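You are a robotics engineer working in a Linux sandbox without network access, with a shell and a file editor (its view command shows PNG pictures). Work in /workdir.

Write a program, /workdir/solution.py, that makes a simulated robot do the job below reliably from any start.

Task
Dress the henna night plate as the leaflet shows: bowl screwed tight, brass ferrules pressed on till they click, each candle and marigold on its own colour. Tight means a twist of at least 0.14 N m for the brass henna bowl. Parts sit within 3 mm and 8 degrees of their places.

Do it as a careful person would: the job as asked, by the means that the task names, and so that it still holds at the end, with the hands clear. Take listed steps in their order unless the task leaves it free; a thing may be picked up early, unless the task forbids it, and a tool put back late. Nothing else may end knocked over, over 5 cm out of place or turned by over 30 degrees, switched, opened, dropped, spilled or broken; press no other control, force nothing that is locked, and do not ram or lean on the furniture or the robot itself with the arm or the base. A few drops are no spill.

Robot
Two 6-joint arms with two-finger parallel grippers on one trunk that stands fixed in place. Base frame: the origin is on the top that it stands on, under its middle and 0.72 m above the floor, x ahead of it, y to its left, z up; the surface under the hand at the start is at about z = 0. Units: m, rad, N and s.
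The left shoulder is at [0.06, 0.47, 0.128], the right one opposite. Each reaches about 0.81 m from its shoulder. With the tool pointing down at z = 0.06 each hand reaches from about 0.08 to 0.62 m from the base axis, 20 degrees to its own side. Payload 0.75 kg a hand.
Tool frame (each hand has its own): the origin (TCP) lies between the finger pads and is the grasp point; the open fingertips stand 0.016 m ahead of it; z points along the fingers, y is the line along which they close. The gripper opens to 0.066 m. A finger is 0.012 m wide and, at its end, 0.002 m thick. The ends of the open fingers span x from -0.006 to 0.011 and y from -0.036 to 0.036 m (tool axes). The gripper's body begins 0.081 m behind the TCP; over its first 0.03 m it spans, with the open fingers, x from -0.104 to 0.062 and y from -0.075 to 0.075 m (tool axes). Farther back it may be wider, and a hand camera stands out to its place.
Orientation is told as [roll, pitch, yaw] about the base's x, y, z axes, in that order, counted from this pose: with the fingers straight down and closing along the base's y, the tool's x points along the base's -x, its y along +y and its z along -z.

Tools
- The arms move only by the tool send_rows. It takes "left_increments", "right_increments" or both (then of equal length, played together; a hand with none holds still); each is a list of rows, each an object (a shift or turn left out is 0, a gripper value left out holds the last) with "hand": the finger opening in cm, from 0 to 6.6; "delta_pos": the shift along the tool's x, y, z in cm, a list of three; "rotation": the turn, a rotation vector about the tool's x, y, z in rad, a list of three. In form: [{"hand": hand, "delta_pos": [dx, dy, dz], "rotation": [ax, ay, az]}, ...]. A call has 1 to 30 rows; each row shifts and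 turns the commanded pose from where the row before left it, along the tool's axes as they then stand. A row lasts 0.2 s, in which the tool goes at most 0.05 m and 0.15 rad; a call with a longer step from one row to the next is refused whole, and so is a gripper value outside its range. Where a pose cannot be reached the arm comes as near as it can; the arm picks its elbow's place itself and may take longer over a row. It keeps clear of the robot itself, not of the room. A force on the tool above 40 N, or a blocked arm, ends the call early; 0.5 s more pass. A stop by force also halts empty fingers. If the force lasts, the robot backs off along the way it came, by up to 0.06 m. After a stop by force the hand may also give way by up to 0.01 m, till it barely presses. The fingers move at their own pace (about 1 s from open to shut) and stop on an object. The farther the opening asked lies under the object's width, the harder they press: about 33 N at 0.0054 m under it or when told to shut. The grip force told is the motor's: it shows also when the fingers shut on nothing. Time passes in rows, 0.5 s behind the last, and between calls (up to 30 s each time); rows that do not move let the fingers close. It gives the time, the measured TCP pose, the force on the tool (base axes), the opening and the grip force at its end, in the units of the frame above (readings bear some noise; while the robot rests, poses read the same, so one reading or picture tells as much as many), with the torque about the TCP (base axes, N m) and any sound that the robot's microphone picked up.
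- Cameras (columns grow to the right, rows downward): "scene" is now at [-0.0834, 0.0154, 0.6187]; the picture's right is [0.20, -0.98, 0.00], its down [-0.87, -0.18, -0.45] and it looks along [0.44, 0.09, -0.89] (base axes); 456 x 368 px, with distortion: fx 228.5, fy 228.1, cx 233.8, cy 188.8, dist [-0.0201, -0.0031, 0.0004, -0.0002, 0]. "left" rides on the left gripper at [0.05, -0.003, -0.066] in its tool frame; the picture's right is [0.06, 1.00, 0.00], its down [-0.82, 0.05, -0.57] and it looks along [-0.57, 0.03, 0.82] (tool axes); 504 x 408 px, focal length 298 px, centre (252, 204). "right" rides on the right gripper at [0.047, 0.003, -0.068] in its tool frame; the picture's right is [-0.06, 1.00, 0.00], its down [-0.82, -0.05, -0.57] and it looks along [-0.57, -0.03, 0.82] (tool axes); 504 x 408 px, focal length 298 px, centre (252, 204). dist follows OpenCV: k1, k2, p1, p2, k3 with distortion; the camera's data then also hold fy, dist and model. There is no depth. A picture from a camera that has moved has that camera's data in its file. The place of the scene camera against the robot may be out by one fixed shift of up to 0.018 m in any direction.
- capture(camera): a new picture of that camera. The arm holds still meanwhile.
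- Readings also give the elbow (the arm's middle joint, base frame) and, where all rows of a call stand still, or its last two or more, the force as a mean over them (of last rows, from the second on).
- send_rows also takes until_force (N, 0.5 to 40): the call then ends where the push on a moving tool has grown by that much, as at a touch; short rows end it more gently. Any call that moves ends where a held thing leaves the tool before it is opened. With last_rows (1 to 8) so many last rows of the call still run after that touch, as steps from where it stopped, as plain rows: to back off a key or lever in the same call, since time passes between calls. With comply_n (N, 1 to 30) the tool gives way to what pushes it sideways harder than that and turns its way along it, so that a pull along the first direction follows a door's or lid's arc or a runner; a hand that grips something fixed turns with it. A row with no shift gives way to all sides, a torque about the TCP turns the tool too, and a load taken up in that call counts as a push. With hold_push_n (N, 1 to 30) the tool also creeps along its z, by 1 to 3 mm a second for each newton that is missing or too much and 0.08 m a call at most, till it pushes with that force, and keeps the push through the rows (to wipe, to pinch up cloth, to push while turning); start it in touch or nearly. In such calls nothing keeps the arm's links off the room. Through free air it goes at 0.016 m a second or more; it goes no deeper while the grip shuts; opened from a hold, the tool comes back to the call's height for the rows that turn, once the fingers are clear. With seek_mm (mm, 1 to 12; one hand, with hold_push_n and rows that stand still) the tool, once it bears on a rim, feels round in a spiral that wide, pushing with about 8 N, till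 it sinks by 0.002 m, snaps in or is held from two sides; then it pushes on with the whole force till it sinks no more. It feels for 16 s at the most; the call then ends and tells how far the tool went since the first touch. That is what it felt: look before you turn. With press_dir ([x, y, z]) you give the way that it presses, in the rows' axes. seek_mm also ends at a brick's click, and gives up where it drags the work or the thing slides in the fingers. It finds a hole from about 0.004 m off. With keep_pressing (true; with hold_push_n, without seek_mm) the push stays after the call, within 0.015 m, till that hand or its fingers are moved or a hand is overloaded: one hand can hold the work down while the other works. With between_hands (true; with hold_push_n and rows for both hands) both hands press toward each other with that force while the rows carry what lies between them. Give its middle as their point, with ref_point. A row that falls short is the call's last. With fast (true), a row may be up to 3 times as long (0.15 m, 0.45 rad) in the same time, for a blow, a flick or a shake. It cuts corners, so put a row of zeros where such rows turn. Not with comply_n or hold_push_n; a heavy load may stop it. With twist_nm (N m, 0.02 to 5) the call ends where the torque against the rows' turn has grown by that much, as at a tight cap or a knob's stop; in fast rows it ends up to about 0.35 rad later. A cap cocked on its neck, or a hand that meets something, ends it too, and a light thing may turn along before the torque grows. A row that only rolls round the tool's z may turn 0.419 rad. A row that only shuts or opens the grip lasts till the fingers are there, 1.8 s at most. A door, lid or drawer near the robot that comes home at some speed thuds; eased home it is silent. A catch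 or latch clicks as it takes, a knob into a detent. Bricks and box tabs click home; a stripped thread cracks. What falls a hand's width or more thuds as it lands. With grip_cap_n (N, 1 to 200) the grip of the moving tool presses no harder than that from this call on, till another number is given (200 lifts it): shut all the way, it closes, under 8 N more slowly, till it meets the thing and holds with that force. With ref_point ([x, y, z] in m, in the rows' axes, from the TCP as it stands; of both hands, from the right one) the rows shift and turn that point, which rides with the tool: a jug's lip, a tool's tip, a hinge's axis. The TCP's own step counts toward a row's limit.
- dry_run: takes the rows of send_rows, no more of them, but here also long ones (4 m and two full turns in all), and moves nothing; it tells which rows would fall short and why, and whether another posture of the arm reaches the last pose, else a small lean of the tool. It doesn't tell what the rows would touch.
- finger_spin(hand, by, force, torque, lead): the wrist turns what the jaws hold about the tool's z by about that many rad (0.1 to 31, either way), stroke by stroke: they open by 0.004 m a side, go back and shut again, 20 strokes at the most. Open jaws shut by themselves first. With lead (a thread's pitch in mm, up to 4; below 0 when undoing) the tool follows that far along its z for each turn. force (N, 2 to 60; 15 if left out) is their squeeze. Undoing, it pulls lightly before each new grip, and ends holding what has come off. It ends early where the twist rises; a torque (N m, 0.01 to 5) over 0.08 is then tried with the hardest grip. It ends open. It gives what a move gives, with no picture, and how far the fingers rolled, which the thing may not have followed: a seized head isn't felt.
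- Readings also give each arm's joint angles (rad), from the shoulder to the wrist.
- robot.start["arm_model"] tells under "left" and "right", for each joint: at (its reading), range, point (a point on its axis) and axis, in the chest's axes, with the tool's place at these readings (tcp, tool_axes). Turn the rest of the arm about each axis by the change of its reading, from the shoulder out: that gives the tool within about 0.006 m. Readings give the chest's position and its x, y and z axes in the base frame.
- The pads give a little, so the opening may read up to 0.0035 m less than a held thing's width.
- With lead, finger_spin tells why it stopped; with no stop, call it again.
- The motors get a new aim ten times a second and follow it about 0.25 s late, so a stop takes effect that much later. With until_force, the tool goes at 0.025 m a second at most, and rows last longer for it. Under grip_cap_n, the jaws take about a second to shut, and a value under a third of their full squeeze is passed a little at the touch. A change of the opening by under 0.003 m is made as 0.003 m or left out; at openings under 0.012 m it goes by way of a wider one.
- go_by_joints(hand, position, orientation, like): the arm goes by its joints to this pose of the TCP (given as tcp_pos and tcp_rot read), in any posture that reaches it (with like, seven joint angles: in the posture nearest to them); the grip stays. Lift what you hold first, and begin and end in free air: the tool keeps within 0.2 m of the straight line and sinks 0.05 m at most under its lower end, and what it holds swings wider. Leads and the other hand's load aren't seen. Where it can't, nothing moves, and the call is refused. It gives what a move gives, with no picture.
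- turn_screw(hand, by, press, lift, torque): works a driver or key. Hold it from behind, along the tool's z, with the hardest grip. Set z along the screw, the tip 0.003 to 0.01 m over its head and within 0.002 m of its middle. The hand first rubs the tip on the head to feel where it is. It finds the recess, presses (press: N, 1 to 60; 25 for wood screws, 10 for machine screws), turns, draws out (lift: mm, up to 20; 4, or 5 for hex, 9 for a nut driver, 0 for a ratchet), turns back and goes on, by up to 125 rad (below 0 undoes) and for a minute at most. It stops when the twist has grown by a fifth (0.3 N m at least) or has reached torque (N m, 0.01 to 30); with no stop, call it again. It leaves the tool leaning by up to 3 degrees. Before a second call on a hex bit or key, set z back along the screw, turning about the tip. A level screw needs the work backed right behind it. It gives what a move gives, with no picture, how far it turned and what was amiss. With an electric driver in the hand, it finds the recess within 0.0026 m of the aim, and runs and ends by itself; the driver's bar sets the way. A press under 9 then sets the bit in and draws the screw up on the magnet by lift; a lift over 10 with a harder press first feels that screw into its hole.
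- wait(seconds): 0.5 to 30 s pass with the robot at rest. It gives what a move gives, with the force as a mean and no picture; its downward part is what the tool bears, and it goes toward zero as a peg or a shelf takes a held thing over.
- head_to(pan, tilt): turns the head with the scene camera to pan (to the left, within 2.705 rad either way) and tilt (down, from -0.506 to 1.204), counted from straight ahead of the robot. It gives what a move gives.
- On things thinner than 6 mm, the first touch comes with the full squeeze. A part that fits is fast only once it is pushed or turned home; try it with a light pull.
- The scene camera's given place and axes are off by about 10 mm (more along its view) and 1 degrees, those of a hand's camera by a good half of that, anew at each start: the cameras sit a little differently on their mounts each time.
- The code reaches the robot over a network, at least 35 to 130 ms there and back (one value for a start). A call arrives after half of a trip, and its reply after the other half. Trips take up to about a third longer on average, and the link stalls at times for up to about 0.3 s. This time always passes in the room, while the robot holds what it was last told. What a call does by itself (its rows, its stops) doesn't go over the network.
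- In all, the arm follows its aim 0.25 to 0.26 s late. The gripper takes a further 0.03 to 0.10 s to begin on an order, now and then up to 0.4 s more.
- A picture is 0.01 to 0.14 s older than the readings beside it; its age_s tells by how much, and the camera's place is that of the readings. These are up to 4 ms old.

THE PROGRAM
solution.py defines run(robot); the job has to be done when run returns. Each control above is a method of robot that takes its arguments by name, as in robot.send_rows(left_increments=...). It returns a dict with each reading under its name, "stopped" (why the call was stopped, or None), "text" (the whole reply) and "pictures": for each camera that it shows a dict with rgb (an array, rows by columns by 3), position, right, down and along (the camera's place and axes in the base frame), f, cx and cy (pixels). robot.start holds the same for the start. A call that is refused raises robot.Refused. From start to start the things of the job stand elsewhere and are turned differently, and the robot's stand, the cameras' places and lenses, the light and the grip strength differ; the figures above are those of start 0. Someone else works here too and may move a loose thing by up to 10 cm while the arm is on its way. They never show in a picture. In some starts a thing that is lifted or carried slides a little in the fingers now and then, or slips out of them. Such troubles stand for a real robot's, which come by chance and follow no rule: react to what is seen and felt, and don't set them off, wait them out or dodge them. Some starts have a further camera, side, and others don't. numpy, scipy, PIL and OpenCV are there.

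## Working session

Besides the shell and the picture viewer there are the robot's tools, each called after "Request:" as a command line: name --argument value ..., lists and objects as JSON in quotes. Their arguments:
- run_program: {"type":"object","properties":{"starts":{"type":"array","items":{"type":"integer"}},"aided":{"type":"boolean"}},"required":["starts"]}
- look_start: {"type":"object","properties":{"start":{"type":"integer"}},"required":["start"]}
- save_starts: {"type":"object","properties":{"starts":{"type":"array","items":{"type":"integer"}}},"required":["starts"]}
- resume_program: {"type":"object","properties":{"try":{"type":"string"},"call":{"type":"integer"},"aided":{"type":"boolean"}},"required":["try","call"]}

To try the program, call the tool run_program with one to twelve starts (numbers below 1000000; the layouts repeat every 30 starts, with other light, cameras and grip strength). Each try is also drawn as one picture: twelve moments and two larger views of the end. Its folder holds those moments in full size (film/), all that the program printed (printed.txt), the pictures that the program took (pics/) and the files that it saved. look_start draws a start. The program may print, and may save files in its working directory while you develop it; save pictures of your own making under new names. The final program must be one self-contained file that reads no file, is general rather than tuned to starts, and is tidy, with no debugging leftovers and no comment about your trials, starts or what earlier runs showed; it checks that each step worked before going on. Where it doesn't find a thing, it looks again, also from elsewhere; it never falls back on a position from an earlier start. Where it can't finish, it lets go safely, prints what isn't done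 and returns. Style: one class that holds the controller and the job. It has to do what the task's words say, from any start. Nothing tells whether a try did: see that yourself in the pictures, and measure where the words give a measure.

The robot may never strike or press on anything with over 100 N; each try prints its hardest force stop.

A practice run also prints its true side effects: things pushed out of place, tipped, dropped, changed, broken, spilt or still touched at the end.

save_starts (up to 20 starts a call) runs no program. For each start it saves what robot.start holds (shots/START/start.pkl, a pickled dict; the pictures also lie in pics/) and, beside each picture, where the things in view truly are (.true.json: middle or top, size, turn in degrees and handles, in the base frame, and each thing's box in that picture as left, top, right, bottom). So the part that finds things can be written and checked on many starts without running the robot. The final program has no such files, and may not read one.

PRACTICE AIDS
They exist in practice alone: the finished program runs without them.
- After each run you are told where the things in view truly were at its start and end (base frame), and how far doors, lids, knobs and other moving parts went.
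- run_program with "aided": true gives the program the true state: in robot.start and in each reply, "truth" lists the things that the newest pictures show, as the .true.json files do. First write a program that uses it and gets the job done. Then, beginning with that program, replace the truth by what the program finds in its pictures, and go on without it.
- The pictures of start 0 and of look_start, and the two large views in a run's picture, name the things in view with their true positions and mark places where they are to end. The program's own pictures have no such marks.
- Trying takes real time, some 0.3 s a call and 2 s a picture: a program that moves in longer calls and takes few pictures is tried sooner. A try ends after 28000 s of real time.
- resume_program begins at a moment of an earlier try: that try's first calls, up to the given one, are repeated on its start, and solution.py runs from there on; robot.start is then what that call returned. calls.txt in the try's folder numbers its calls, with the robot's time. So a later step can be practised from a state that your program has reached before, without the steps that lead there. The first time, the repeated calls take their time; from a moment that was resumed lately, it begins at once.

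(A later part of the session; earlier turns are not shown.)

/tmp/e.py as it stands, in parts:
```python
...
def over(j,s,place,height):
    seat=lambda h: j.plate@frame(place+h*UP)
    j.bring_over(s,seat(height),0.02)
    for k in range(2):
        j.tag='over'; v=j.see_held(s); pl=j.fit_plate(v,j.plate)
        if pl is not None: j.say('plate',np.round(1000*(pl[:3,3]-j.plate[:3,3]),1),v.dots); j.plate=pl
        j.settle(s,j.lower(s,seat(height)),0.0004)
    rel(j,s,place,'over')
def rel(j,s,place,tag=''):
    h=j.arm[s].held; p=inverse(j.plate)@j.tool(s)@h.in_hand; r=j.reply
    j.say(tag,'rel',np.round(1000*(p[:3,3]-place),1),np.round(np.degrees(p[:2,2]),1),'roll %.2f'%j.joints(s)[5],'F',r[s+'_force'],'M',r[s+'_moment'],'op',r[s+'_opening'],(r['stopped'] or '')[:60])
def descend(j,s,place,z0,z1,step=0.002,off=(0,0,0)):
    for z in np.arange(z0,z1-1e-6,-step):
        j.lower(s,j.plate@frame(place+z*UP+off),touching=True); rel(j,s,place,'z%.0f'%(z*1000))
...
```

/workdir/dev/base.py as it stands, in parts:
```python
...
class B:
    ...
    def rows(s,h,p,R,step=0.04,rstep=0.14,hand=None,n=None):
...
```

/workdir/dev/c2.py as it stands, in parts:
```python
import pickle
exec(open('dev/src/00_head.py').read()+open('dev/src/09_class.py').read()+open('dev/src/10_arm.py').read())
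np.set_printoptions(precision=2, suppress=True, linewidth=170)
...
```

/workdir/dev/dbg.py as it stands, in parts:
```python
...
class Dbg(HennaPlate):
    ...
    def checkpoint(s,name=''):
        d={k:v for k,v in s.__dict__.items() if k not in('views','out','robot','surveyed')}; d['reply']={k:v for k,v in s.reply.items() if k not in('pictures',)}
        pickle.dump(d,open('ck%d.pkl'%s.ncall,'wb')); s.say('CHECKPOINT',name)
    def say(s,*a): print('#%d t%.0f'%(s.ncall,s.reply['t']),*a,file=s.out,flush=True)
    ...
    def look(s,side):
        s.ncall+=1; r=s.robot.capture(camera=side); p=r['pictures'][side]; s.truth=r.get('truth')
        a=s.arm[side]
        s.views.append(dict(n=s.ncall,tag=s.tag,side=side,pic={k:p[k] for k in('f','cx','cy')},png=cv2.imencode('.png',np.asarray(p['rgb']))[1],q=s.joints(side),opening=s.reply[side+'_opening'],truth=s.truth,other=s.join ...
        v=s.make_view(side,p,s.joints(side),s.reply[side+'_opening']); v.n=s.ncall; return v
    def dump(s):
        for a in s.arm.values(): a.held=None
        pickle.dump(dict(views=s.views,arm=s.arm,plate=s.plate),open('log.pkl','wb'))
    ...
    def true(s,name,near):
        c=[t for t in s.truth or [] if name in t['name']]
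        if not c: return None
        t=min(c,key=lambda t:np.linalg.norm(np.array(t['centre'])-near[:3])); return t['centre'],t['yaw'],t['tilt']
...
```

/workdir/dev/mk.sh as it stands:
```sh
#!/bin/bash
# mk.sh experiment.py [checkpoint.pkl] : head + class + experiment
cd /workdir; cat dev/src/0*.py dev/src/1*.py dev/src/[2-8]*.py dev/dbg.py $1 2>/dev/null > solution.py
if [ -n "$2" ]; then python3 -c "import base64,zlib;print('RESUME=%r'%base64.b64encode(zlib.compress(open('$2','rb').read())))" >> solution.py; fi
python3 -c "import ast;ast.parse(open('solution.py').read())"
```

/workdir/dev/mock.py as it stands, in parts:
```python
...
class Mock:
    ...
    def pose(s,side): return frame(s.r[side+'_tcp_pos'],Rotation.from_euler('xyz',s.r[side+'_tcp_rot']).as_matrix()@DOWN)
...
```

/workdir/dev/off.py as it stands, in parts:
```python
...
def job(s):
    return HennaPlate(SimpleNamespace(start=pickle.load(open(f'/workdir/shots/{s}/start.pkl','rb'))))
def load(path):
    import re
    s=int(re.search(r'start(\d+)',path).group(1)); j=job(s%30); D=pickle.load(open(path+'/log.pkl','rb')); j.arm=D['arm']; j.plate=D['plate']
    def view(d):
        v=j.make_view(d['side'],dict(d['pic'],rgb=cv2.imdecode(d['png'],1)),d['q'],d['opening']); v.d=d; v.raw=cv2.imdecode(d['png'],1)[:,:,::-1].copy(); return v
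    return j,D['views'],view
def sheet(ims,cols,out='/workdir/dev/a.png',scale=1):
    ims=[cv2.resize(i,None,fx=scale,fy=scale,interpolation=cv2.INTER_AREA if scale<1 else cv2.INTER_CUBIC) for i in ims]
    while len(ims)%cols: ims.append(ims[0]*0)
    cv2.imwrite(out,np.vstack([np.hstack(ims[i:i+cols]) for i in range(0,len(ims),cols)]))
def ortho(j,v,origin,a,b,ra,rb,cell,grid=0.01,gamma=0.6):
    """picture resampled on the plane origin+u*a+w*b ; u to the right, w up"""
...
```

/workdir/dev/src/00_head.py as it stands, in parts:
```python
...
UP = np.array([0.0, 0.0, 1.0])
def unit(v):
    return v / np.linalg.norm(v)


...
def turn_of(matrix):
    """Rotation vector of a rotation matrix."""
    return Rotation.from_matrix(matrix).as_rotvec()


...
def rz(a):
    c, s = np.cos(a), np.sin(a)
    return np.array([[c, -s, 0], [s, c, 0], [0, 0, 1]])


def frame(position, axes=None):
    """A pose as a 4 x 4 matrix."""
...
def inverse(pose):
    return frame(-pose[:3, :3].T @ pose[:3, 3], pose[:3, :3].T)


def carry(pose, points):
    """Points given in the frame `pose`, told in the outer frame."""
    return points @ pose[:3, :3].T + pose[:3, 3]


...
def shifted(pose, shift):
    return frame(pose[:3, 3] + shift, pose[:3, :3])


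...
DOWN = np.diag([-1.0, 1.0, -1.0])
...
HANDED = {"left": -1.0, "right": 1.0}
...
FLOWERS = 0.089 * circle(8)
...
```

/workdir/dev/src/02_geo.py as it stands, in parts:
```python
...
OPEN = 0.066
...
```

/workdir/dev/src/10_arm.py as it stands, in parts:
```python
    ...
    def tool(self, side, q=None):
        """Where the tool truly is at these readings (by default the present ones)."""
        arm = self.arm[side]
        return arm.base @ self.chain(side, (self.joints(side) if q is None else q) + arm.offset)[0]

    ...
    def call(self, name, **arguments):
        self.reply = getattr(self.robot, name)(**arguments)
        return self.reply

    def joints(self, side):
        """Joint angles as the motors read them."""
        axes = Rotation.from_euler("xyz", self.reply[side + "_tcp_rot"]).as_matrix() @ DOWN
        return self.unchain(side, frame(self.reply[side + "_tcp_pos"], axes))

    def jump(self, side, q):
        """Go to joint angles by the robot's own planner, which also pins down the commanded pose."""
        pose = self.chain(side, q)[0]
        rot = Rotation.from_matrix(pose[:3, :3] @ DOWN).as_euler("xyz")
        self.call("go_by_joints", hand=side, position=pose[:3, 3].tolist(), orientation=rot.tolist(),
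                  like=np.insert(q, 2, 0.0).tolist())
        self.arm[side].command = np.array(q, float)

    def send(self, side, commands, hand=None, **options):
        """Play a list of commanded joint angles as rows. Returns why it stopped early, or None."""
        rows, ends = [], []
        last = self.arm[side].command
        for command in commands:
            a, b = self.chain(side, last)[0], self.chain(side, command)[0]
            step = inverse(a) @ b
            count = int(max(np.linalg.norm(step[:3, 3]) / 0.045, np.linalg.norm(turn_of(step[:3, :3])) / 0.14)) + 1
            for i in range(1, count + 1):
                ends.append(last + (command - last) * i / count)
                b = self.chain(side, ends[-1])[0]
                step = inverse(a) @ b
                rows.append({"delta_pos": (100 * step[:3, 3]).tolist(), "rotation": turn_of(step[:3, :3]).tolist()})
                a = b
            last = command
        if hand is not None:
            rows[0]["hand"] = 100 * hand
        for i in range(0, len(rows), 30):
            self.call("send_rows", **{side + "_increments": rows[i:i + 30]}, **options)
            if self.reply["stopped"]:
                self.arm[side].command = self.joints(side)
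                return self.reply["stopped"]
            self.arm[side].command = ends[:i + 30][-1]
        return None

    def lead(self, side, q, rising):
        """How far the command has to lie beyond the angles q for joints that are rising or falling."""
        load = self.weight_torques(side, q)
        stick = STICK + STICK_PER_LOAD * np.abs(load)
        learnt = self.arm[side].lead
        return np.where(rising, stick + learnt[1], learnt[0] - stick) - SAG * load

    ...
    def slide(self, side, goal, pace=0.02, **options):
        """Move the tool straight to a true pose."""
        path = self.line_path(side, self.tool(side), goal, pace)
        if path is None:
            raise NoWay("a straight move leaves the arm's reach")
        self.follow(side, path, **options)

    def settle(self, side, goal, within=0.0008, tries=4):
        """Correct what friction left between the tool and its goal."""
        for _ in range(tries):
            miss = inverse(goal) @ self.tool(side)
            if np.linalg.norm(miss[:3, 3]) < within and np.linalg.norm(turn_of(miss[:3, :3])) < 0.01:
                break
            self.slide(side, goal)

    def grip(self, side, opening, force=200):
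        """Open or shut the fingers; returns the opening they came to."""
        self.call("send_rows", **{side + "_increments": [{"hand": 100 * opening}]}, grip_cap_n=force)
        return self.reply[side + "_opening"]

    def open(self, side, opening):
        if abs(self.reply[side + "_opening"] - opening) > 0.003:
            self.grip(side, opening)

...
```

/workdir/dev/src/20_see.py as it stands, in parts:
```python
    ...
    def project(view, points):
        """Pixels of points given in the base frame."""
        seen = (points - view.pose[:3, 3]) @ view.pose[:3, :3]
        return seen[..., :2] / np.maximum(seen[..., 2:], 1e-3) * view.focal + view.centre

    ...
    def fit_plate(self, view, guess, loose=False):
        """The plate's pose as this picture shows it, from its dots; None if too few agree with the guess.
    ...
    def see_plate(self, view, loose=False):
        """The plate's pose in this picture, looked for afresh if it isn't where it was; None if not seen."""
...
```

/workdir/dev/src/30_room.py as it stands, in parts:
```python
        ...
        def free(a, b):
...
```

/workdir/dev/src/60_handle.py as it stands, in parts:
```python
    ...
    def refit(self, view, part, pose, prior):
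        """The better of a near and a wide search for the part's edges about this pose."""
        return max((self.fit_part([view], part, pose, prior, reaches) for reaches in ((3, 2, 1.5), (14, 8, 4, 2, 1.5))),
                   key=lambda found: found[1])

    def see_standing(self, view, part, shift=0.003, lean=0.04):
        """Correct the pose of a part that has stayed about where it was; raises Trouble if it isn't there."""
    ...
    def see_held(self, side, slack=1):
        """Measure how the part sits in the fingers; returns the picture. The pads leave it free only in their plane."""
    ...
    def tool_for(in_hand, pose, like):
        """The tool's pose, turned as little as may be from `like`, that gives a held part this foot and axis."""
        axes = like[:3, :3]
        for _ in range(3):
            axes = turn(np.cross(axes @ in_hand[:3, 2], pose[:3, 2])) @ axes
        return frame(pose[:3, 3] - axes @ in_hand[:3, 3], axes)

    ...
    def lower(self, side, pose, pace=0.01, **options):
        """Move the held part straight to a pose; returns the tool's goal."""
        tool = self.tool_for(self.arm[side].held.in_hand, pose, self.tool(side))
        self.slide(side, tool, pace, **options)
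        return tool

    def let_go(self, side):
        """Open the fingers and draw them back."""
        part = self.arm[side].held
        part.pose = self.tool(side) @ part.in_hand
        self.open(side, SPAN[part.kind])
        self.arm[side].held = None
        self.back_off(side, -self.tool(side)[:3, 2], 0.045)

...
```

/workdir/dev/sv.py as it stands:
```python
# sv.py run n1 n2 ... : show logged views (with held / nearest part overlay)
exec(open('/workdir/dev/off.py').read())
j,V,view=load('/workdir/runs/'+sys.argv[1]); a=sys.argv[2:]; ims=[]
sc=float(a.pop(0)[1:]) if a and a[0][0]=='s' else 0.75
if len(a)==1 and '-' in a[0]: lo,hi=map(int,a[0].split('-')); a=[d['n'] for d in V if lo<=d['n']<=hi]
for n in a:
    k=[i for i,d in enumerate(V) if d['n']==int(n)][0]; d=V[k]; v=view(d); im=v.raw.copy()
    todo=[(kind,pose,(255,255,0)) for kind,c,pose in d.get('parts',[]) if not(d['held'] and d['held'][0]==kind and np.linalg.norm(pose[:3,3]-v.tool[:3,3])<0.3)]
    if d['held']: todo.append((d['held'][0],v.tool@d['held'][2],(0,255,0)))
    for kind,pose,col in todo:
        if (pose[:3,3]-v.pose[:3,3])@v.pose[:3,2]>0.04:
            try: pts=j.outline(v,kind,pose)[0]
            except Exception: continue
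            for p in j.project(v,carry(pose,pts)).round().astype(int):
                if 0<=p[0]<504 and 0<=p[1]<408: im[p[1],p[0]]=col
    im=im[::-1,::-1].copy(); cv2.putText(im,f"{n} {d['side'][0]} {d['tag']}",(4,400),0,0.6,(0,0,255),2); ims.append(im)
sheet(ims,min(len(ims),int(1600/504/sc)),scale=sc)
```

Request:
resume_program --try "015_start1" --call 110 --aided true

```text
start 1: the program ran to its end; ended at 453 s after 12 calls; force stops 0; side effects: none; picture: runs/016_start1/film.png
truly, at the start (base frame, m): henna night plate middle [0.33, 0.058, 0.011], turned -76.0 degrees; candle middle [0.385, -0.195, 0.039], turned 180.0 degrees; plastic marigold middle [0.024, 0.109, 0.018], turned -53.0 degrees; candle middle [0.445, -0.195, 0.039], turned 180.0 degrees; plastic marigold middle [0.104, 0.299, 0.018], turned 69.0 degrees; candle middle [0.385, -0.255, 0.039], turned 180.0 degrees; plastic marigold middle [0.118, 0.207, 0.018], turned -28.0 degrees; candle middle [0.445, -0.255, 0.039], turned 180.0 degrees; plastic marigold middle [0.486, 0.334, 0.018], turned 156.0 degrees; brass henna bowl middle [0.321, 0.372, 0.025], turned -98.0 degrees; candle ferrule middle [0.243, -0.21, 0.013], turned -83.0 degrees; candle ferrule middle [0.208, -0.281, 0.013], turned -150.0 degrees; candle ferrule middle [0.143, -0.074, 0.013], turned 41.0 degrees; candle ferrule middle [0.048, -0.101, 0.013], turned 27.0 degrees; leaflet middle [0.606, 0.051, 0.133], turned -91.0 degrees; lac bangle middle [0.32, -0.445, 0.006], turned -90.0 degrees
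truly, at the end (base frame, m): henna night plate middle [0.333, 0.05, 0.011], turned -130.0 degrees; candle middle [0.385, -0.195, 0.039], turned 180.0 degrees; plastic marigold middle [0.024, 0.109, 0.018], turned -53.0 degrees; candle middle [0.445, -0.195, 0.039], turned 180.0 degrees; plastic marigold middle [0.104, 0.299, 0.018], turned 69.0 degrees; candle middle [0.385, -0.255, 0.039], turned 180.0 degrees; plastic marigold middle [0.118, 0.207, 0.018], turned -28.0 degrees; candle middle [0.445, -0.255, 0.039], turned 180.0 degrees; brass henna bowl middle [0.333, 0.05, 0.029], turned 171.0 degrees; candle ferrule middle [0.243, -0.21, 0.013], turned -83.0 degrees; candle ferrule middle [0.208, -0.281, 0.013], turned -150.0 degrees; candle ferrule middle [0.143, -0.074, 0.013], turned 41.0 degrees; candle ferrule middle [0.048, -0.101, 0.013], turned 27.0 degrees; lac bangle middle [0.32, -0.445, 0.006], turned -90.0 degrees; lac bangle middle [0.225, -0.445, 0.006], turned -90.0 degrees; kara bangle middle [0.32, -0.54, 0.008], turned -90.0 degrees
```

```bash
cd /workdir && cut -c1-420 runs/016_start1/dbg.txt
```

```text
#111 t181  rel [-0.3 -0.4  4.3] [ 0.1 -0.1] roll 0.08 F [6.6, -8.9, -3.0] M [-0.02, -0.04, 0.03] op 0.0554 
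#112 t181  bowl [0.5 0.2 4. ] 0.83 plate (array([331.6,  53. ,   4.1]), np.float64(102.7)) ([0.331, 0.057, 0.032], -135.0, 0) ([0.331, 0.057, 0.011], -76.0, 0)
#113 t231 TEXT finger_spin ['fingers rolled: 6.004', 'strokes: 4']
#113 t231  rel [-1.4 -2.6 -9.7] [-0.1  0.1] roll -1.62 F [1.1, -2.0, 2.0] M [0.03, 0.12, 0.06] op 0.0659 
#114 t231  bowl [ 0.2 -0.5  2.8] 0.86 plate (array([332.4,  52. ,   4.1]), np.float64(102.4)) ([0.332, 0.056, 0.031], -116.0, 0) ([0.332, 0.056, 0.011], -77.0, 0)
#115 t291 TEXT finger_spin ['fingers rolled: 6.004', 'strokes: 4']
#115 t291  rel [-4.3 -1.3 -8.5] [-0.3  0.6] roll -2.37 F [1.3, -3.1, 0.7] M [0.2, 0.02, -0.03] op 0.0656 
#116 t291  bowl None 0.8 plate None ([0.332, 0.054, 0.03], -97.0, 0) ([0.332, 0.054, 0.011], -77.0, 0)
#117 t352 TEXT finger_spin ['fingers rolled: 4.224', 'strokes: 4']
#117 t352  rel [ -5.9  -1.5 -16.2] [-0.6  1.9] roll -3.06 F [1.9, -2.6, 2.2] M [0.1, 0.15, 0.07] op 0.0656 
#118 t352  bowl None 0.3 plate None ([0.332, 0.054, 0.029], 25.0, 0) ([0.332, 0.054, 0.011], -77.0, 0)
#119 t420 TEXT finger_spin ['fingers rolled: 1.815', 'strokes: 3', 'stopped: the twist at the wrist rose to the torque asked for']
#119 t420  rel [ -7.3  -5.2 -26.2] [-0.9  1. ] roll -1.43 F [0.3, 0.0, 0.5] M [0.18, 0.01, -0.07] op 0.0659 the twist at the wrist rose to the torque asked for
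#120 t420  bowl None 0.15 plate None ([0.334, 0.05, 0.029], -126.0, 0) ([0.334, 0.05, 0.011], -73.0, 0)
#121 t453 TEXT finger_spin ['fingers rolled: 1.047', 'strokes: 3', 'stopped: the twist at the wrist rose to the torque asked for']
#121 t453  rel [-10.6  -4.6 -24.2] [0.3 1.9] roll 0.44 F [1.1, -2.1, -0.7] M [0.18, 0.04, -0.03] op 0.0659 the twist at the wrist rose to the torque asked for
#122 t453  bowl None 0.21 plate None ([0.333, 0.05, 0.029], 171.0, 0) ([0.333, 0.05, 0.011], -130.0, 0)
```

```bash
cd /workdir && python3 - <<'EOF'
p='dev/src/10_arm.py'; s=open(p).read()
s=s.replace('''    def send(self, side, commands, hand=None, **options):
        """Play a list of commanded joint angles as rows. Returns why it stopped early, or None."""
''','''    def send(self, side, commands, swing=0.14, **options):
        """Play commanded joint angles as rows that turn by `swing` at most. Returns why it stopped early, or None."""
''')
s=s.replace('''            step = inverse(a) @ b
            count = int(max(np.linalg.norm(step[:3, 3]) / 0.045, np.linalg.norm(turn_of(step[:3, :3])) / 0.14)) + 1
''','''            step = inverse(a) @ b
            angle = max(np.linalg.norm(turn_of(step[:3, :3])), abs(command[5] - last[5]) - np.abs(command - last)[:5].sum())
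            count = int(max(np.linalg.norm(step[:3, 3]) / 0.045, angle / swing)) + 1
''')
s=s.replace('''        if hand is not None:
            rows[0]["hand"] = 100 * hand
''','')
s=s.replace('''    def grip(self, side, opening, force=200):''','''    def roll(self, side, angle, swing, **options):
        """Turn the tool about its own axis, clockwise seen from behind. Returns why it stopped early, or None."""
        return self.send(side, [self.arm[side].command + HANDED[side] * angle * np.eye(6)[5]], swing, **options)

    def grip(self, side, opening, force=200):''')
open(p,'w').write(s)
EOF
cat >> dev/x.py <<'EOF'
def check(j,s,tag=''):
    j.tag=tag; v=j.look(s); b=j.parts[0]; pl=j.fit_plate(v,j.plate)
    if pl is not None: j.plate=pl
    old=j.plate@frame(0.002*UP); pose,q=j.refit(v,b,old,lambda p:np.r_[(p[:3,3]-old[:3,3])/0.003,p[:2,2]/0.02]); b.pose=pose
    j.say(tag,'bowl',None if pl is None else np.round(1000*(inverse(pl)@pose)[:3,3],1),round(q,2),'in tool',np.round(1000*carry(inverse(v.tool)@pose,0.041*UP),1),'plate',None if pl is None else (np.round(1000*pl[:3,3],1).tolist(),round(float(np.degrees(np.arctan2(pl[1,0],pl[0,0]))),1),v.dots),j.true('bowl',j.plate[:3,3]),j.true('plate',j.plate[:3,3]))
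EOF
cat > dev/e9.py <<'EOF'
@guarded
def run(j):
    s='left'; c=np.zeros(3); b=j.parts[0]
    for k in range(6):
        r0=j.joints(s)[5]; st=j.roll(s,r0+2.7,0.3 if k<3 else 0.08,twist_nm=0.12); rel(j,s,c,'turned %.2f'%(r0-j.joints(s)[5])); check(j,s)
        if st:
            j.checkpoint('stopped'); j.call('wait',seconds=1); rel(j,s,c,'wait')
        j.grip(s,OPEN); rel(j,s,c,'open')
        j.roll(s,j.joints(s)[5]-(0.5 if st else 2.7),0.4); check(j,s,'back')
        if st: break
        T=j.tool_for(frame([0,0,0.048],DOWN),b.pose,j.tool(s)); j.settle(s,T,0.0005); rel(j,s,c,'centred'); j.grip(s,0); rel(j,s,c,'shut')
        j.slide(s,shifted(j.tool(s),-0.003*UP),touching=True); rel(j,s,c,'pushed')
    j.slide(s,shifted(j.tool(s),0.03*UP),touching=True); rel(j,s,c,'up'); j.jump(s,j.arm[s].command); rel(j,s,c,'jumped')
    T=j.tool_for(frame([0,0,0.048],DOWN),b.pose,j.tool(s)); j.slide(s,T); j.settle(s,T,0.0005); j.grip(s,0); rel(j,s,c,'shut')
    j.slide(s,shifted(j.tool(s),-0.007*UP),touching=True); rel(j,s,c,'pushed'); j.checkpoint('ready to tighten')
    for k in range(24):
        j.roll(s,0.015,0.1); j.call('wait',seconds=0.5); j.say('cmd %.3f q %.4f'%(j.arm[s].command[5],j.joints(s)[5]),j.reply[s+'_moment'],j.reply[s+'_force'])
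        if k%6==5: check(j,s)
EOF
cat dev/x.py dev/e9.py > /tmp/e.py && dev/mk.sh /tmp/e.py runs/015_start1/ck110.pkl && echo ok
```

```text
ok
```

Request:
resume_program --try "015_start1" --call 110 --aided true

```text
start 1: the program ran to its end; ended at 321 s after 109 calls; force stops 0; side effects: henna bowl is still touched; picture: runs/017_start1/film.png
truly, at the start (base frame, m): henna night plate middle [0.33, 0.058, 0.011], turned -76.0 degrees; candle middle [0.385, -0.195, 0.039], turned 180.0 degrees; plastic marigold middle [0.024, 0.109, 0.018], turned -53.0 degrees; candle middle [0.445, -0.195, 0.039], turned 180.0 degrees; plastic marigold middle [0.104, 0.299, 0.018], turned 69.0 degrees; candle middle [0.385, -0.255, 0.039], turned 180.0 degrees; plastic marigold middle [0.118, 0.207, 0.018], turned -28.0 degrees; candle middle [0.445, -0.255, 0.039], turned 180.0 degrees; plastic marigold middle [0.486, 0.334, 0.018], turned 156.0 degrees; brass henna bowl middle [0.321, 0.372, 0.025], turned -98.0 degrees; candle ferrule middle [0.243, -0.21, 0.013], turned -83.0 degrees; candle ferrule middle [0.208, -0.281, 0.013], turned -150.0 degrees; candle ferrule middle [0.143, -0.074, 0.013], turned 41.0 degrees; candle ferrule middle [0.048, -0.101, 0.013], turned 27.0 degrees; leaflet middle [0.606, 0.051, 0.133], turned -91.0 degrees; lac bangle middle [0.32, -0.445, 0.006], turned -90.0 degrees
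truly, at the end (base frame, m): henna night plate middle [0.336, 0.053, 0.011], turned -87.0 degrees; candle middle [0.385, -0.195, 0.039], turned 180.0 degrees; plastic marigold middle [0.024, 0.109, 0.018], turned -53.0 degrees; candle middle [0.445, -0.195, 0.039], turned 180.0 degrees; plastic marigold middle [0.104, 0.299, 0.018], turned 69.0 degrees; candle middle [0.385, -0.255, 0.039], turned 180.0 degrees; plastic marigold middle [0.118, 0.207, 0.018], turned -28.0 degrees; candle middle [0.445, -0.255, 0.039], turned 180.0 degrees; brass henna bowl middle [0.336, 0.053, 0.029], turned -145.0 degrees; candle ferrule middle [0.243, -0.21, 0.013], turned -83.0 degrees; candle ferrule middle [0.208, -0.281, 0.013], turned -150.0 degrees; candle ferrule middle [0.143, -0.074, 0.013], turned 41.0 degrees; candle ferrule middle [0.048, -0.101, 0.013], turned 27.0 degrees; lac bangle middle [0.32, -0.445, 0.006], turned -90.0 degrees; lac bangle middle [0.225, -0.445, 0.006], turned -90.0 degrees; leaflet middle [0.606, 0.051, 0.133], turned -91.0 degrees
```

```bash
cd /workdir && cut -c1-260 runs/017_start1/dbg.txt
```

```text
#111 t184 turned 2.77 rel [-2.2 -1.6  3.7] [-0.7 -0.3] roll -2.69 F [-3.3, 5.5, 8.2] M [-0.35, -0.05, 0.11] op 0.0554 
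#112 t184  bowl [-0.3 -0.4  3.6] 0.84 in tool [ 1.3 -0.1  6.9] plate ([332.6, 51.8, 4.0], 102.7, 23) ([0.332, 0.056, 0.031], 67.0, 0) ([0.332, 0.056, 0.011], -77.0, 0)
#113 t186 open rel [ 0.3 -0.1  3.5] [-0.7 -0.1] roll -2.69 F [-2.3, 2.9, -1.1] M [-0.16, -0.09, 0.01] op 0.0659 
#115 t190 back bowl [-0.5  0.   3.5] 0.86 in tool [1.8 0.2 0.7] plate ([332.4, 51.6, 4.2], 102.5, 25) ([0.332, 0.056, 0.031], 67.0, 0) ([0.332, 0.056, 0.011], -77.0, 0)
#118 t193 centred rel [-0.9 -0.   3.4] [-0.8  0.2] roll 2.67 F [5.3, -7.6, -1.8] M [0.04, 0.04, 0.01] op 0.0659 
#119 t194 shut rel [-0.7 -0.1  3.5] [-0.9  0.2] roll 2.67 F [4.8, -6.5, -0.2] M [-0.12, -0.08, -0.02] op 0.056 
#120 t195 pushed rel [-0.7 -0.1  3.5] [-0.9  0.2] roll 2.67 F [1.0, -1.1, 11.8] M [0.21, 0.39, 0.02] op 0.056 
#121 t201 turned 5.36 rel [-1.7 -1.4  2.5] [-0.6 -0.1] roll -2.68 F [-3.2, 3.3, 2.0] M [-0.35, 0.19, 0.03] op 0.056 
#122 t201  bowl [-0.3 -0.5  2.8] 0.84 in tool [ 0.3 -0.   6.9] plate ([332.9, 50.8, 4.0], 102.8, 25) ([0.332, 0.055, 0.03], 120.0, 0) ([0.332, 0.055, 0.011], -76.0, 0)
#123 t203 open rel [-0.4 -0.9  2.7] [-0.6 -0.1] roll -2.69 F [-0.9, 3.0, -0.7] M [-0.16, -0.11, 0.02] op 0.0659 
#125 t207 back bowl [-0.5  0.   2.7] 0.86 in tool [ 1.3 -0.7  3.5] plate ([333.1, 50.6, 4.2], 102.5, 25) ([0.332, 0.055, 0.03], 120.0, 0) ([0.332, 0.055, 0.011], -76.0, 0)
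#129 t211 centred rel [-1.   0.   0.9] [-0.7  0.4] roll 2.68 F [3.5, -6.1, -3.9] M [-0.14, -0.09, 0.05] op 0.0659 
#130 t212 shut rel [-0.8  0.1  1.1] [-0.7  0.4] roll 2.68 F [4.8, -6.7, -0.4] M [-0.09, -0.01, 0.03] op 0.0554 
#131 t213 pushed rel [-1.   0.   1.1] [-0.3  0.4] roll 2.68 F [1.3, -3.4, 13.0] M [0.24, 0.38, 0.03] op 0.0554 
#132 t217 turned 5.38 rel [-0.7 -1.   0.3] [-0.4 -0.1] roll -2.70 F [-1.5, 2.0, 3.2] M [0.1, 0.17, 0.02] op 0.0554 
#133 t217  bowl [-0.3 -0.5  1.9] 0.84 in tool [0.5 0.1 5.5] plate ([333.1, 50.7, 4.1], 103.0, 23) ([0.332, 0.055, 0.03], 171.0, 0) ([0.332, 0.055, 0.011], -76.0, 0)
#134 t219 open rel [-0.4 -0.8  0.3] [-0.4 -0.2] roll -2.70 F [-1.2, 2.5, -0.7] M [-0.12, -0.1, -0.03] op 0.0659 
#136 t223 back bowl [-0.6  0.   1.9] 0.86 in tool [1.8 0.4 1.1] plate ([333.0, 50.3, 4.2], 102.6, 25) ([0.332, 0.055, 0.03], 171.0, 0) ([0.332, 0.055, 0.011], -76.0, 0)
#140 t227 centred rel [-2.7 -0.4  1.7] [-0.5  0.4] roll 2.69 F [-6.4, 7.7, -0.9] M [-0.13, -0.05, 0.0] op 0.0659 
#141 t228 shut rel [-2.8 -0.1  1.7] [-0.5  0.4] roll 2.70 F [-3.3, 3.0, -0.6] M [0.07, 0.05, 0.01] op 0.0544 
#142 t230 pushed rel [-3.  -0.1  1.7] [-0.2  0.4] roll 2.69 F [0.2, -2.3, 9.8] M [0.04, -0.1, -0.05] op 0.0544 
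#145 t248 turned 5.36 rel [-3.7 -4.   0.7] [-0.  -0.2] roll -2.66 F [-1.5, 2.3, 3.0] M [-0.41, -0.07, 0.26] op 0.0544 
#146 t248  bowl [ 0.3 -2.3  2.5] 0.75 in tool [-0.9 -0.7  5.4] plate ([334.8, 49.3, 4.0], 102.1, 23) ([0.334, 0.053, 0.029], -135.0, 0) ([0.334, 0.053, 0.011], -77.0, 0)
#147 t250 open rel [-0.9 -2.1 -0.4] [-0.4 -0.2] roll -2.70 F [1.2, -1.7, 2.3] M [0.09, 0.13, 0.03] op 0.0659 
#149 t253 back bowl [-1.1  1.4  2.3] 0.81 in tool [ 2.3  1.2 -0. ] plate ([335.0, 49.1, 4.0], 101.8, 26) ([0.334, 0.053, 0.029], -135.0, 0) ([0.334, 0.053, 0.011], -77.0, 0)
#153 t257 centred rel [-3.4  0.8  2.6] [-0.1 -1.1] roll 2.68 F [6.1, -9.7, -1.6] M [0.01, -0.03, -0.05] op 0.0659 
#154 t258 shut rel [-3.4  1.3  2.6] [-0.1 -1.2] roll 2.68 F [6.9, -9.4, -0.2] M [0.02, 0.05, -0.01] op 0.055 
#155 t259 pushed rel [-3.5  1.4  2.6] [ 0.1 -1.1] roll 2.69 F [-0.2, 0.9, 11.2] M [-0.01, 0.16, -0.01] op 0.055 
#156 t260 TEXT send_rows ['stopped in row 3 (left hand): the torque grew by the amount asked; the commanded pose is now the measured one']
#156 t260 turned 0.04 rel [-3.9  1.5  2.4] [ 0.2 -1.1] roll 2.64 F [-0.3, 1.7, -0.2] M [-0.22, -0.06, -0.27] op 0.0547 stopped in row 3 (left hand): the torque grew by the amount 
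#157 t260  bowl [-1.1  1.3  2.3] 0.81 in tool [-1.9  0.1  7.1] plate ([334.8, 49.6, 4.0], 100.9, 29) ([0.334, 0.054, 0.029], -135.0, 0) ([0.334, 0.054, 0.011], -78.0, 0)
#157 t260 CHECKPOINT stopped
#158 t262 wait rel [-4.4  1.4  2.4] [ 0.2 -1.2] roll 2.64 F [0.4, 1.6, -0.5] M [-0.2, -0.1, -0.26] op 0.0547 
#159 t263 open rel [-4.1  1.5  2.6] [ 0.1 -1.2] roll 2.67 F [-2.3, 2.6, -1.9] M [-0.12, -0.12, -0.03] op 0.0659 
#161 t265 back bowl [0.4 0.5 1.1] 0.87 in tool [1.6 2.  8.4] plate ([334.7, 49.7, 4.0], 101.2, 21) ([0.334, 0.054, 0.029], -135.0, 0) ([0.334, 0.054, 0.011], -78.0, 0)
#162 t267 up rel [-4.6  1.6 42.6] [ 2.3 -0.7] roll 0.54 F [1.5, -1.3, -5.5] M [-0.1, -0.17, -0.01] op 0.0659 
#163 t268 jumped rel [-3.9  2.  44.4] [ 2.  -0.8] roll 0.52 F [-3.6, 7.0, -2.5] M [-0.16, -0.08, 0.0] op 0.0659 
#166 t272 shut rel [0.5 1.1 0.9] [0.6 0.3] roll 0.54 F [4.5, -8.5, 0.1] M [-0.04, 0.03, -0.02] op 0.0547 
#167 t273 pushed rel [0.1 0.9 0.7] [1.1 0.6] roll 0.53 F [-0.3, -0.3, 14.4] M [0.4, 0.1, 0.02] op 0.0547 
#167 t273 CHECKPOINT ready to tighten
#169 t275 cmd 0.517 q 0.5328 [-0.41, -0.09, -0.01] [-7.3, 10.2, 11.0]
#171 t277 cmd 0.502 q 0.5269 [0.32, 0.06, 0.18] [-1.0, 0.1, 13.5]
#173 t279 cmd 0.487 q 0.5236 [0.05, -0.01, 0.28] [-4.7, 5.8, 13.0]
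#175 t280 cmd 0.472 q 0.5061 [0.0, -0.04, 0.28] [-4.5, 6.9, 11.8]
#177 t282 cmd 0.457 q 0.4991 [0.0, 0.01, 0.31] [-4.0, 5.9, 10.0]
#179 t284 cmd 0.442 q 0.4851 [-0.22, -0.07, 0.32] [-5.8, 10.6, 10.2]
#180 t284  bowl [-0.4  2.1  2.6] 0.74 in tool [ 1.2 -0.7  5.1] plate ([335.1, 49.1, 4.1], 100.8, 25) ([0.334, 0.053, 0.029], -137.0, 0) ([0.334, 0.053, 0.011], -78.0, 0)
#182 t287 cmd 0.427 q 0.4782 [0.16, 0.07, 0.37] [-3.6, 5.3, 10.5]
#184 t289 cmd 0.412 q 0.4693 [0.21, 0.06, 0.43] [-4.1, 4.7, 8.8]
#186 t291 cmd 0.397 q 0.4586 [0.17, 0.05, 0.48] [-3.8, 5.3, 9.4]
#188 t293 cmd 0.382 q 0.4494 [0.18, 0.05, 0.57] [-4.9, 4.4, 8.1]
#190 t295 cmd 0.367 q 0.4422 [0.21, 0.06, 0.61] [-3.4, 4.6, 9.1]
#192 t297 cmd 0.352 q 0.4284 [0.16, 0.12, 0.62] [-4.8, 3.8, 9.5]
#193 t297  bowl None 0.69 in tool [2.3 0.6 5. ] plate None ([0.334, 0.053, 0.029], -137.0, 0) ([0.334, 0.053, 0.011], -79.0, 0)
#195 t299 cmd 0.337 q 0.4131 [0.11, 0.08, 0.65] [-3.7, 4.5, 9.4]
#197 t301 cmd 0.322 q 0.3924 [0.16, 0.06, 0.57] [-4.6, 5.4, 9.1]
#199 t303 cmd 0.307 q 0.3843 [0.2, 0.07, 0.7] [-3.4, 2.2, 9.2]
#201 t305 cmd 0.292 q 0.3597 [0.19, 0.07, 0.61] [0.3, -1.6, 9.8]
#203 t307 cmd 0.277 q 0.3541 [0.24, 0.07, 0.7] [0.4, -0.3, 10.6]
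#205 t309 cmd 0.262 q 0.3277 [0.2, 0.17, 0.62] [-0.2, -1.3, 10.5]
#206 t309  bowl None 0.83 in tool [1.1 0.  5.6] plate None ([0.335, 0.053, 0.029], -141.0, 0) ([0.335, 0.053, 0.011], -83.0, 0)
#208 t311 cmd 0.247 q 0.3235 [-0.11, -0.04, 0.77] [-3.5, 2.3, 7.8]
#210 t313 cmd 0.232 q 0.3004 [0.16, 0.14, 0.64] [1.9, -2.6, 10.3]
#212 t315 cmd 0.217 q 0.2984 [-0.23, -0.03, 0.76] [-1.2, 0.8, 9.6]
#214 t317 cmd 0.202 q 0.2687 [-0.11, -0.13, 0.66] [-2.5, 2.5, 7.4]
#216 t319 cmd 0.187 q 0.2654 [0.22, 0.05, 0.74] [0.2, -2.5, 10.3]
#218 t321 cmd 0.172 q 0.2413 [0.15, 0.13, 0.63] [-0.4, -1.0, 10.2]
#219 t321  bowl None 0.66 in tool [2.5 0.7 3.9] plate None ([0.336, 0.053, 0.029], -145.0, 0) ([0.336, 0.053, 0.011], -87.0, 0)
```

```bash
cd /workdir && ls runs/017_start1/*.pkl; cat > /tmp/a.py <<'EOF'
exec(open('/workdir/dev/off.py').read())
for f in ('014_start1/ck88','015_start1/ck110','017_start1/ck157','017_start1/ck167','014_start1/ck188'):
    d=pickle.load(open('runs/'+f+'.pkl','rb')); j=job(1); j.__dict__.update(d); a=j.arm['left']; q=j.joints('left')
    print(f,'\n',a.lead,'\n cmd-q',a.command-q,'\n rise',j.lead('left',q,np.ones(6,bool)),'\n fall',j.lead('left',q,np.zeros(6,bool)),'\n',q)
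EOF
python3 /tmp/a.py
```

```text
runs/017_start1/ck157.pkl
runs/017_start1/ck167.pkl
runs/017_start1/log.pkl
014_start1/ck88 
 [[ 0.0013 -0.0034  0.0032  0.0012  0.0035  0.0009]
 [-0.0006 -0.0012 -0.0003 -0.0046  0.0023  0.0002]] 
 cmd-q [ 0.004  -0.0218 -0.0152 -0.0033  0.0058  0.0075] 
 rise [ 0.0029 -0.0029  0.0008 -0.0009  0.0065  0.0047] 
 fall [-0.0022 -0.0207 -0.0144 -0.0031 -0.0033 -0.0036] 
 [ 0.3539 -0.0814  2.2307 -0.0119  1.0335  0.0999]
015_start1/ck110 
 [[ 0.0013 -0.0045  0.0032  0.0012  0.0075  0.0037]
 [ 0.0017 -0.0003 -0.004  -0.004  -0.0003  0.0018]] 
 cmd-q [-0.0019 -0.0008  0.0099  0.0004 -0.0186  0.0022] 
 rise [ 0.0052 -0.0059 -0.003  -0.0004  0.0039  0.0063] 
 fall [-0.0022 -0.0381 -0.0165 -0.0032  0.0007 -0.0008] 
 [ 0.9839  0.576   1.3017 -0.0157  1.3041  0.076 ]
017_start1/ck157 
 [[ 0.0012 -0.005   0.0084  0.0017  0.0017  0.004 ]
 [ 0.0012 -0.002  -0.0032 -0.0021 -0.0032  0.0038]] 
 cmd-q [0. 0. 0. 0. 0. 0.] 
 rise [ 0.0047 -0.0073 -0.0022  0.001   0.0042  0.0083] 
 fall [-0.0023 -0.038  -0.0101 -0.0032 -0.0019 -0.0005] 
 [0.973  0.5936 1.277  0.0162 1.3011 2.6407]
017_start1/ck167 
 [[ 0.0012 -0.005   0.0084  0.0025  0.0018  0.0012]
 [ 0.0007 -0.0026 -0.0018 -0.0016 -0.0032  0.0009]] 
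 cmd-q [-0.0028  0.0072 -0.0037  0.0025 -0.007  -0.0016] 
 rise [ 0.0042 -0.0081 -0.0008  0.0011  0.001   0.0054] 
 fall [-0.0023 -0.0385 -0.0112 -0.0028 -0.0051 -0.0033] 
 [ 0.9814  0.5761  1.3133 -0.0124  1.2696  0.5331]
014_start1/ck188 
 [[ 0.005  -0.0038  0.0078  0.0004  0.0118  0.0047]
 [ 0.0025  0.0008 -0.0029 -0.0035  0.0003  0.0014]] 
 cmd-q [ 0.0022 -0.013   0.0001 -0.0007  0.0031 -0.0011] 
 rise [ 0.006   0.0008 -0.0019 -0.0002  0.0043  0.0059] 
 fall [ 0.0015 -0.0142 -0.0127 -0.0043  0.0048  0.0002] 
 [ 0.2161 -0.447   1.9626 -0.0133  1.6527  0.229 ]
```

```bash
cd /workdir && cat > dev/e9.py <<'EOF'
def verify(j,s,part,place):
    j.tag='verify'; v=j.look(s); pl=j.fit_plate(v,j.plate)
    if pl is not None: j.plate=pl
    j.see_standing(v,part); p=inverse(j.plate)@part.pose
    j.say('verify',np.round(1000*(p[:3,3]-place),1),np.round(np.degrees(p[:2,2]),1),v.dots,j.true(part.kind,part.pose[:3,3]),j.true('plate',j.plate[:3,3]))
@guarded
def run(j):
    s='left'; c=FLOWERS[1]; part=j.arm[s].held
    over(j,s,c,0.016); j.checkpoint('over')
    descend(j,s,c,0.014,-0.014); j.see_held(s); j.say(j.true('ferrule',part.pose[:3,3]))
    j.lower(s,j.plate@frame(c+0.001*UP),touching=True); rel(j,s,c)
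    j.lower(s,j.plate@frame(c+0.003*UP),touching=True); rel(j,s,c)
    j.let_go(s); verify(j,s,part,c)
EOF
cat dev/x.py dev/e9.py > /tmp/e.py && dev/mk.sh /tmp/e.py runs/014_start1/ck136.pkl && echo ok
```

```text
ok
```

Request:
resume_program --try "014_start1" --call 136 --aided true

```text
start 1: the program ran to its end; ended at 293 s after 34 calls; force stops 0; side effects: none; picture: runs/018_start1/film.png
truly, at the start (base frame, m): henna night plate middle [0.33, 0.058, 0.011], turned -76.0 degrees; candle middle [0.385, -0.195, 0.039], turned 180.0 degrees; plastic marigold middle [0.024, 0.109, 0.018], turned -53.0 degrees; candle middle [0.445, -0.195, 0.039], turned 180.0 degrees; plastic marigold middle [0.104, 0.299, 0.018], turned 69.0 degrees; candle middle [0.385, -0.255, 0.039], turned 180.0 degrees; plastic marigold middle [0.118, 0.207, 0.018], turned -28.0 degrees; candle middle [0.445, -0.255, 0.039], turned 180.0 degrees; plastic marigold middle [0.486, 0.334, 0.018], turned 156.0 degrees; brass henna bowl middle [0.321, 0.372, 0.025], turned -98.0 degrees; candle ferrule middle [0.243, -0.21, 0.013], turned -83.0 degrees; candle ferrule middle [0.208, -0.281, 0.013], turned -150.0 degrees; candle ferrule middle [0.143, -0.074, 0.013], turned 41.0 degrees; candle ferrule middle [0.048, -0.101, 0.013], turned 27.0 degrees; leaflet middle [0.606, 0.051, 0.133], turned -91.0 degrees; lac bangle middle [0.32, -0.445, 0.006], turned -90.0 degrees
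truly, at the end (base frame, m): henna night plate middle [0.328, 0.06, 0.011], turned -77.0 degrees; candle middle [0.385, -0.195, 0.039], turned 180.0 degrees; plastic marigold middle [0.024, 0.109, 0.018], turned -53.0 degrees; candle middle [0.445, -0.195, 0.039], turned 180.0 degrees; plastic marigold middle [0.104, 0.299, 0.018], turned 69.0 degrees; candle middle [0.385, -0.255, 0.039], turned 180.0 degrees; plastic marigold middle [0.118, 0.207, 0.018], turned -28.0 degrees; candle middle [0.445, -0.255, 0.039], turned 180.0 degrees; brass henna bowl middle [0.131, 0.093, 0.025], turned -158.0 degrees; candle ferrule middle [0.243, -0.21, 0.013], turned -83.0 degrees; candle ferrule middle [0.208, -0.281, 0.013], turned -150.0 degrees; candle ferrule middle [0.238, 0.117, 0.024], turned 34.0 degrees; candle ferrule middle [0.048, -0.101, 0.013], turned 27.0 degrees; lac bangle middle [0.32, -0.445, 0.006], turned -90.0 degrees; lac bangle middle [0.225, -0.445, 0.006], turned -90.0 degrees; kara bangle middle [0.32, -0.54, 0.008], turned -90.0 degrees
```

```bash
cd /workdir && cut -c1-260 runs/018_start1/dbg.txt;  python3 dev/sv.py 018_start1 s0.75 130-200
```

```text
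#138 t259 held ferrule [2.7 0.1 6. ] [ 0.    0.01 -1.  ] q 0.74 op 0.0253
#138 t259 plate [0.3 0.2 0.5] 31
#144 t264 held ferrule [2.8 0.1 5.9] [ 0.    0.01 -1.  ] q 0.74 op 0.0253
#144 t264 plate [-0.3 -0.1 -0.2] 31
#149 t269 over rel [ 0.2 -0.6 15.6] [0.1 0. ] roll 0.45 F [-3.3, 6.0, -0.3] M [-0.2, -0.04, -0.01] op 0.0253 
#149 t269 CHECKPOINT over
#150 t270 z14 rel [-1.4 -0.3 14.8] [0.1 0. ] roll 0.45 F [-3.7, 7.8, -0.4] M [-0.22, -0.02, -0.01] op 0.0253 
#151 t271 z12 rel [ 1.2  0.1 11.5] [-0.3  0.2] roll 0.45 F [0.4, -0.3, 3.3] M [0.1, 0.04, 0.04] op 0.0253 
#152 t272 z10 rel [ 1.4  0.2 11. ] [-0.4  0.2] roll 0.45 F [0.9, -0.3, 6.4] M [0.22, 0.03, -0.02] op 0.0253 
#153 t272 z8 rel [ 1.1  0.3 10.9] [-0.4  0.2] roll 0.45 F [-0.5, -0.1, 11.3] M [0.23, 0.04, 0.02] op 0.0253 
#154 t274 z6 rel [ 0.6 -0.  10.5] [-0.2  0.2] roll 0.44 F [-1.1, 1.7, 13.4] M [0.26, 0.05, -0.03] op 0.0253 
#155 t275 z4 rel [ 0.2 -0.1 10.1] [0.  0.2] roll 0.45 F [-1.3, 2.4, 18.1] M [0.2, 0.14, -0.01] op 0.0253 
#156 t276 z2 rel [-0.2 -0.4  9.4] [0.3 0.3] roll 0.44 F [-1.0, 3.2, 19.1] M [0.2, 0.16, 0.0] op 0.0253 
#157 t277 z0 rel [-0.6 -0.5  9.1] [0.4 0.4] roll 0.45 F [-2.1, 4.7, 20.5] M [0.21, 0.17, -0.01] op 0.0253 
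#158 t279 z-2 rel [-0.5  0.1  4.9] [0.3 0.2] roll 0.45 F [-4.3, 6.3, 15.9] M [0.11, -0.04, 0.01] op 0.0253 
#159 t280 z-4 rel [-1.7 -1.6  1.1] [0.7 0.4] roll 0.45 F [0.1, 1.4, 13.6] M [0.24, 0.23, 0.01] op 0.0253 
#160 t281 z-6 rel [-1.7 -1.5  1.1] [0.7 0.3] roll 0.44 F [-1.9, 3.9, 15.9] M [0.22, 0.06, -0.04] op 0.0253 
#161 t283 z-8 rel [-1.7 -1.5  1.1] [0.7 0.3] roll 0.44 F [-1.6, 5.1, 17.1] M [0.25, 0.07, -0.06] op 0.0253 
#162 t284 z-10 rel [-1.7 -1.6  1. ] [0.7 0.4] roll 0.45 F [-2.3, 5.3, 20.3] M [0.26, 0.15, -0.02] op 0.0253 
#163 t286 z-12 rel [-1.8 -1.6  0.8] [0.9 0.5] roll 0.44 F [-5.3, 9.3, 22.6] M [0.28, 0.1, -0.05] op 0.0253 
#164 t287 z-14 rel [-2.6 -2.3 -1.3] [0.9 0.5] roll 0.44 F [-2.2, 5.8, 23.5] M [0.31, 0.14, -0.02] op 0.0253 
#165 t287 held ferrule [1.9 0.3 4.1] [ 0.03   0.009 -1.   ] q 0.36 op 0.0253
#165 t287 ([0.253, 0.105, 0.027], 9.0, 14)
#166 t288  rel [-1.2 -2.2  1.8] [0.1 0.3] roll 0.42 F [-1.9, 4.8, -0.2] M [-0.1, -0.19, -0.06] op 0.0253 
#167 t289  rel [ 1.1 -0.4  3.1] [-0.4  0.1] roll 0.42 F [4.5, -7.6, -4.3] M [-0.12, -0.17, -0.03] op 0.0253 
#170 t293 standing ferrule [-2.3  3.9  5.9] [ 0.0135 -0.0287  0.9995] q 0.22 col 0.56 low 0.0128
#170 t293 verify [ 2.7 -0.2  8.9] [-1.8 -0.4] 51 ([0.238, 0.117, 0.024], 34.0, 59) ([0.328, 0.06, 0.011], -77.0, 0)
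```

View /workdir/dev/a.png

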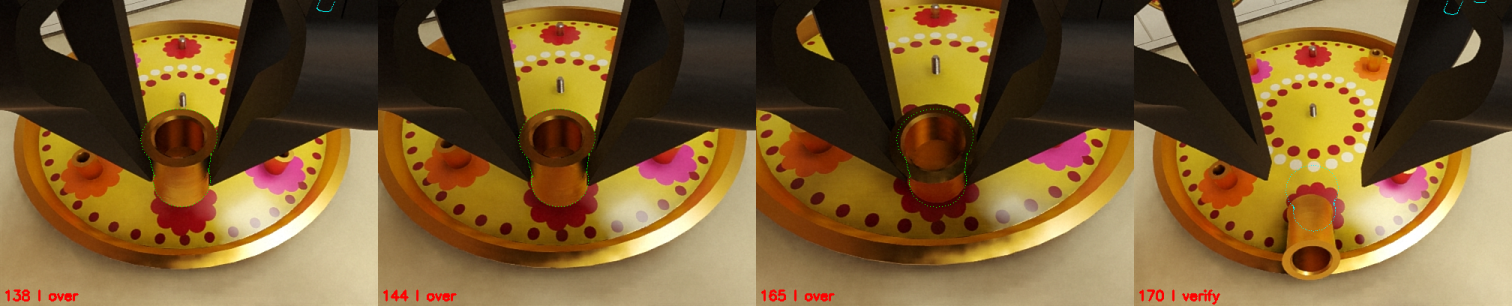

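```bash
cd /workdir && cat > /tmp/a.py <<'EOF'
exec(open('/workdir/dev/off.py').read())
ims=[]
for run,ns in (('015_start1',[110,117]),('017_start1',[115,125,161]),('018_start1',[144,170])):
    j,V,view=load('runs/'+run)
    for d in V:
        if d['n'] not in ns: continue
        v=view(d); pl=j.fit_plate(v,d['plate'])
        if pl is None: continue
        for i in (1,3,5,7):
            p=carry(pl,FLOWERS[i]); px=j.project(v,p+0.005*UP)
            if not(20<px[0]<484 and 20<px[1]<388) or not v.free[int(px[1]),int(px[0])]: continue
            w=p-v.pose[:3,3]; el=np.degrees(np.arctan2(-w[2],np.hypot(*w[:2])))
            if np.linalg.norm(w)>0.2 or el>60: continue
            a=unit(np.cross(w,UP)); im=ortho(j,v,p,a,UP,(-0.01,0.01),(-0.008,0.02),0.0001,0.002,0.8)
            cv2.putText(im,'%d el%d d%d'%(d['n'],el,1000*np.linalg.norm(w)),(20,270),0,0.5,(255,255,255),1); ims.append(im)
sheet(ims[:14],7)
EOF
python3 /tmp/a.py
```

```text
(no output)
```

View /workdir/dev/a.png

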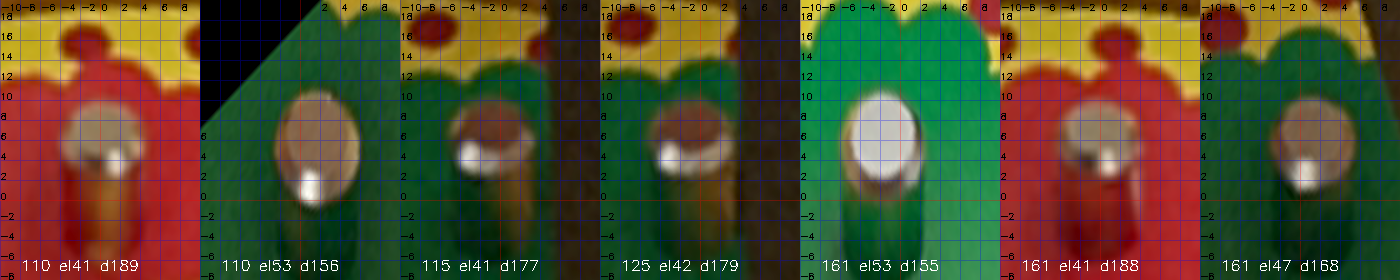

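```bash
cd /workdir && cat > /tmp/a.py <<'EOF'
exec(open('/workdir/dev/off.py').read())
vs=[]
for run in ('014_start1','015_start1','017_start1','018_start1'):
    j,V,view=load('runs/'+run)
    for d in V:
        if d['plate'] is None: continue
        v=view(d)
        if np.linalg.norm(v.pose[:3,3]-d['plate'][:3,3])>0.33: continue
        pl=j.see_plate(v,True) if d['n']<42 else j.fit_plate(v,d['plate'])
        if pl is None or v.dots<24: continue
        if pl[:3,0]@j.plate[:3,0]<0: pl=pl@frame(0,rz(np.pi))
        v.pl=pl; vs.append(v)
print(len(vs))
pickle.dump([(v.raw,v.free,inverse(v.pl)@v.pose,v.focal,v.centre) for v in vs],open('/tmp/pv.pkl','wb'))
EOF
python3 /tmp/a.py; cat > /tmp/b.py <<'EOF'
exec(open('/workdir/dev/off.py').read())
vs=[SimpleNamespace(raw=a,free=b,pose=c,focal=d,centre=e) for a,b,c,d,e in pickle.load(open('/tmp/pv.pkl','rb'))]
j=job(1); ims=[]
for hs,idx in (((0.005,0.007,0.009),(1,3,5,7)),((0.014,0.016,0.018),(0,2,4,6))):
  for h in hs:
    for i in idx:
        p=FLOWERS[i]+h*UP; a=unit(FLOWERS[i]); b=np.cross(UP,a); acc=[]
        for v in vs:
            px=j.project(v,p)
            if not(25<px[0]<479 and 25<px[1]<383) or not v.free[int(px[1])-15:int(px[1])+15,int(px[0])-15:int(px[0])+15].all(): continue
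            acc.append(ortho(j,v,p,a,b,(-0.01,0.01),(-0.01,0.01),0.00011,0.002,0.8))
        im=np.mean(acc,0).astype(np.uint8); cv2.putText(im,'f%d h%d n%d'%(i,h*1000,len(acc)),(20,175),0,0.45,(255,255,255),1); ims.append(im)
ims=[x for k in range(3) for x in ims[4*k:4*k+4]+ims[12+4*k:16+4*k]]
sheet(ims,8)
EOF
python3 /tmp/b.py
```

```text
24
```

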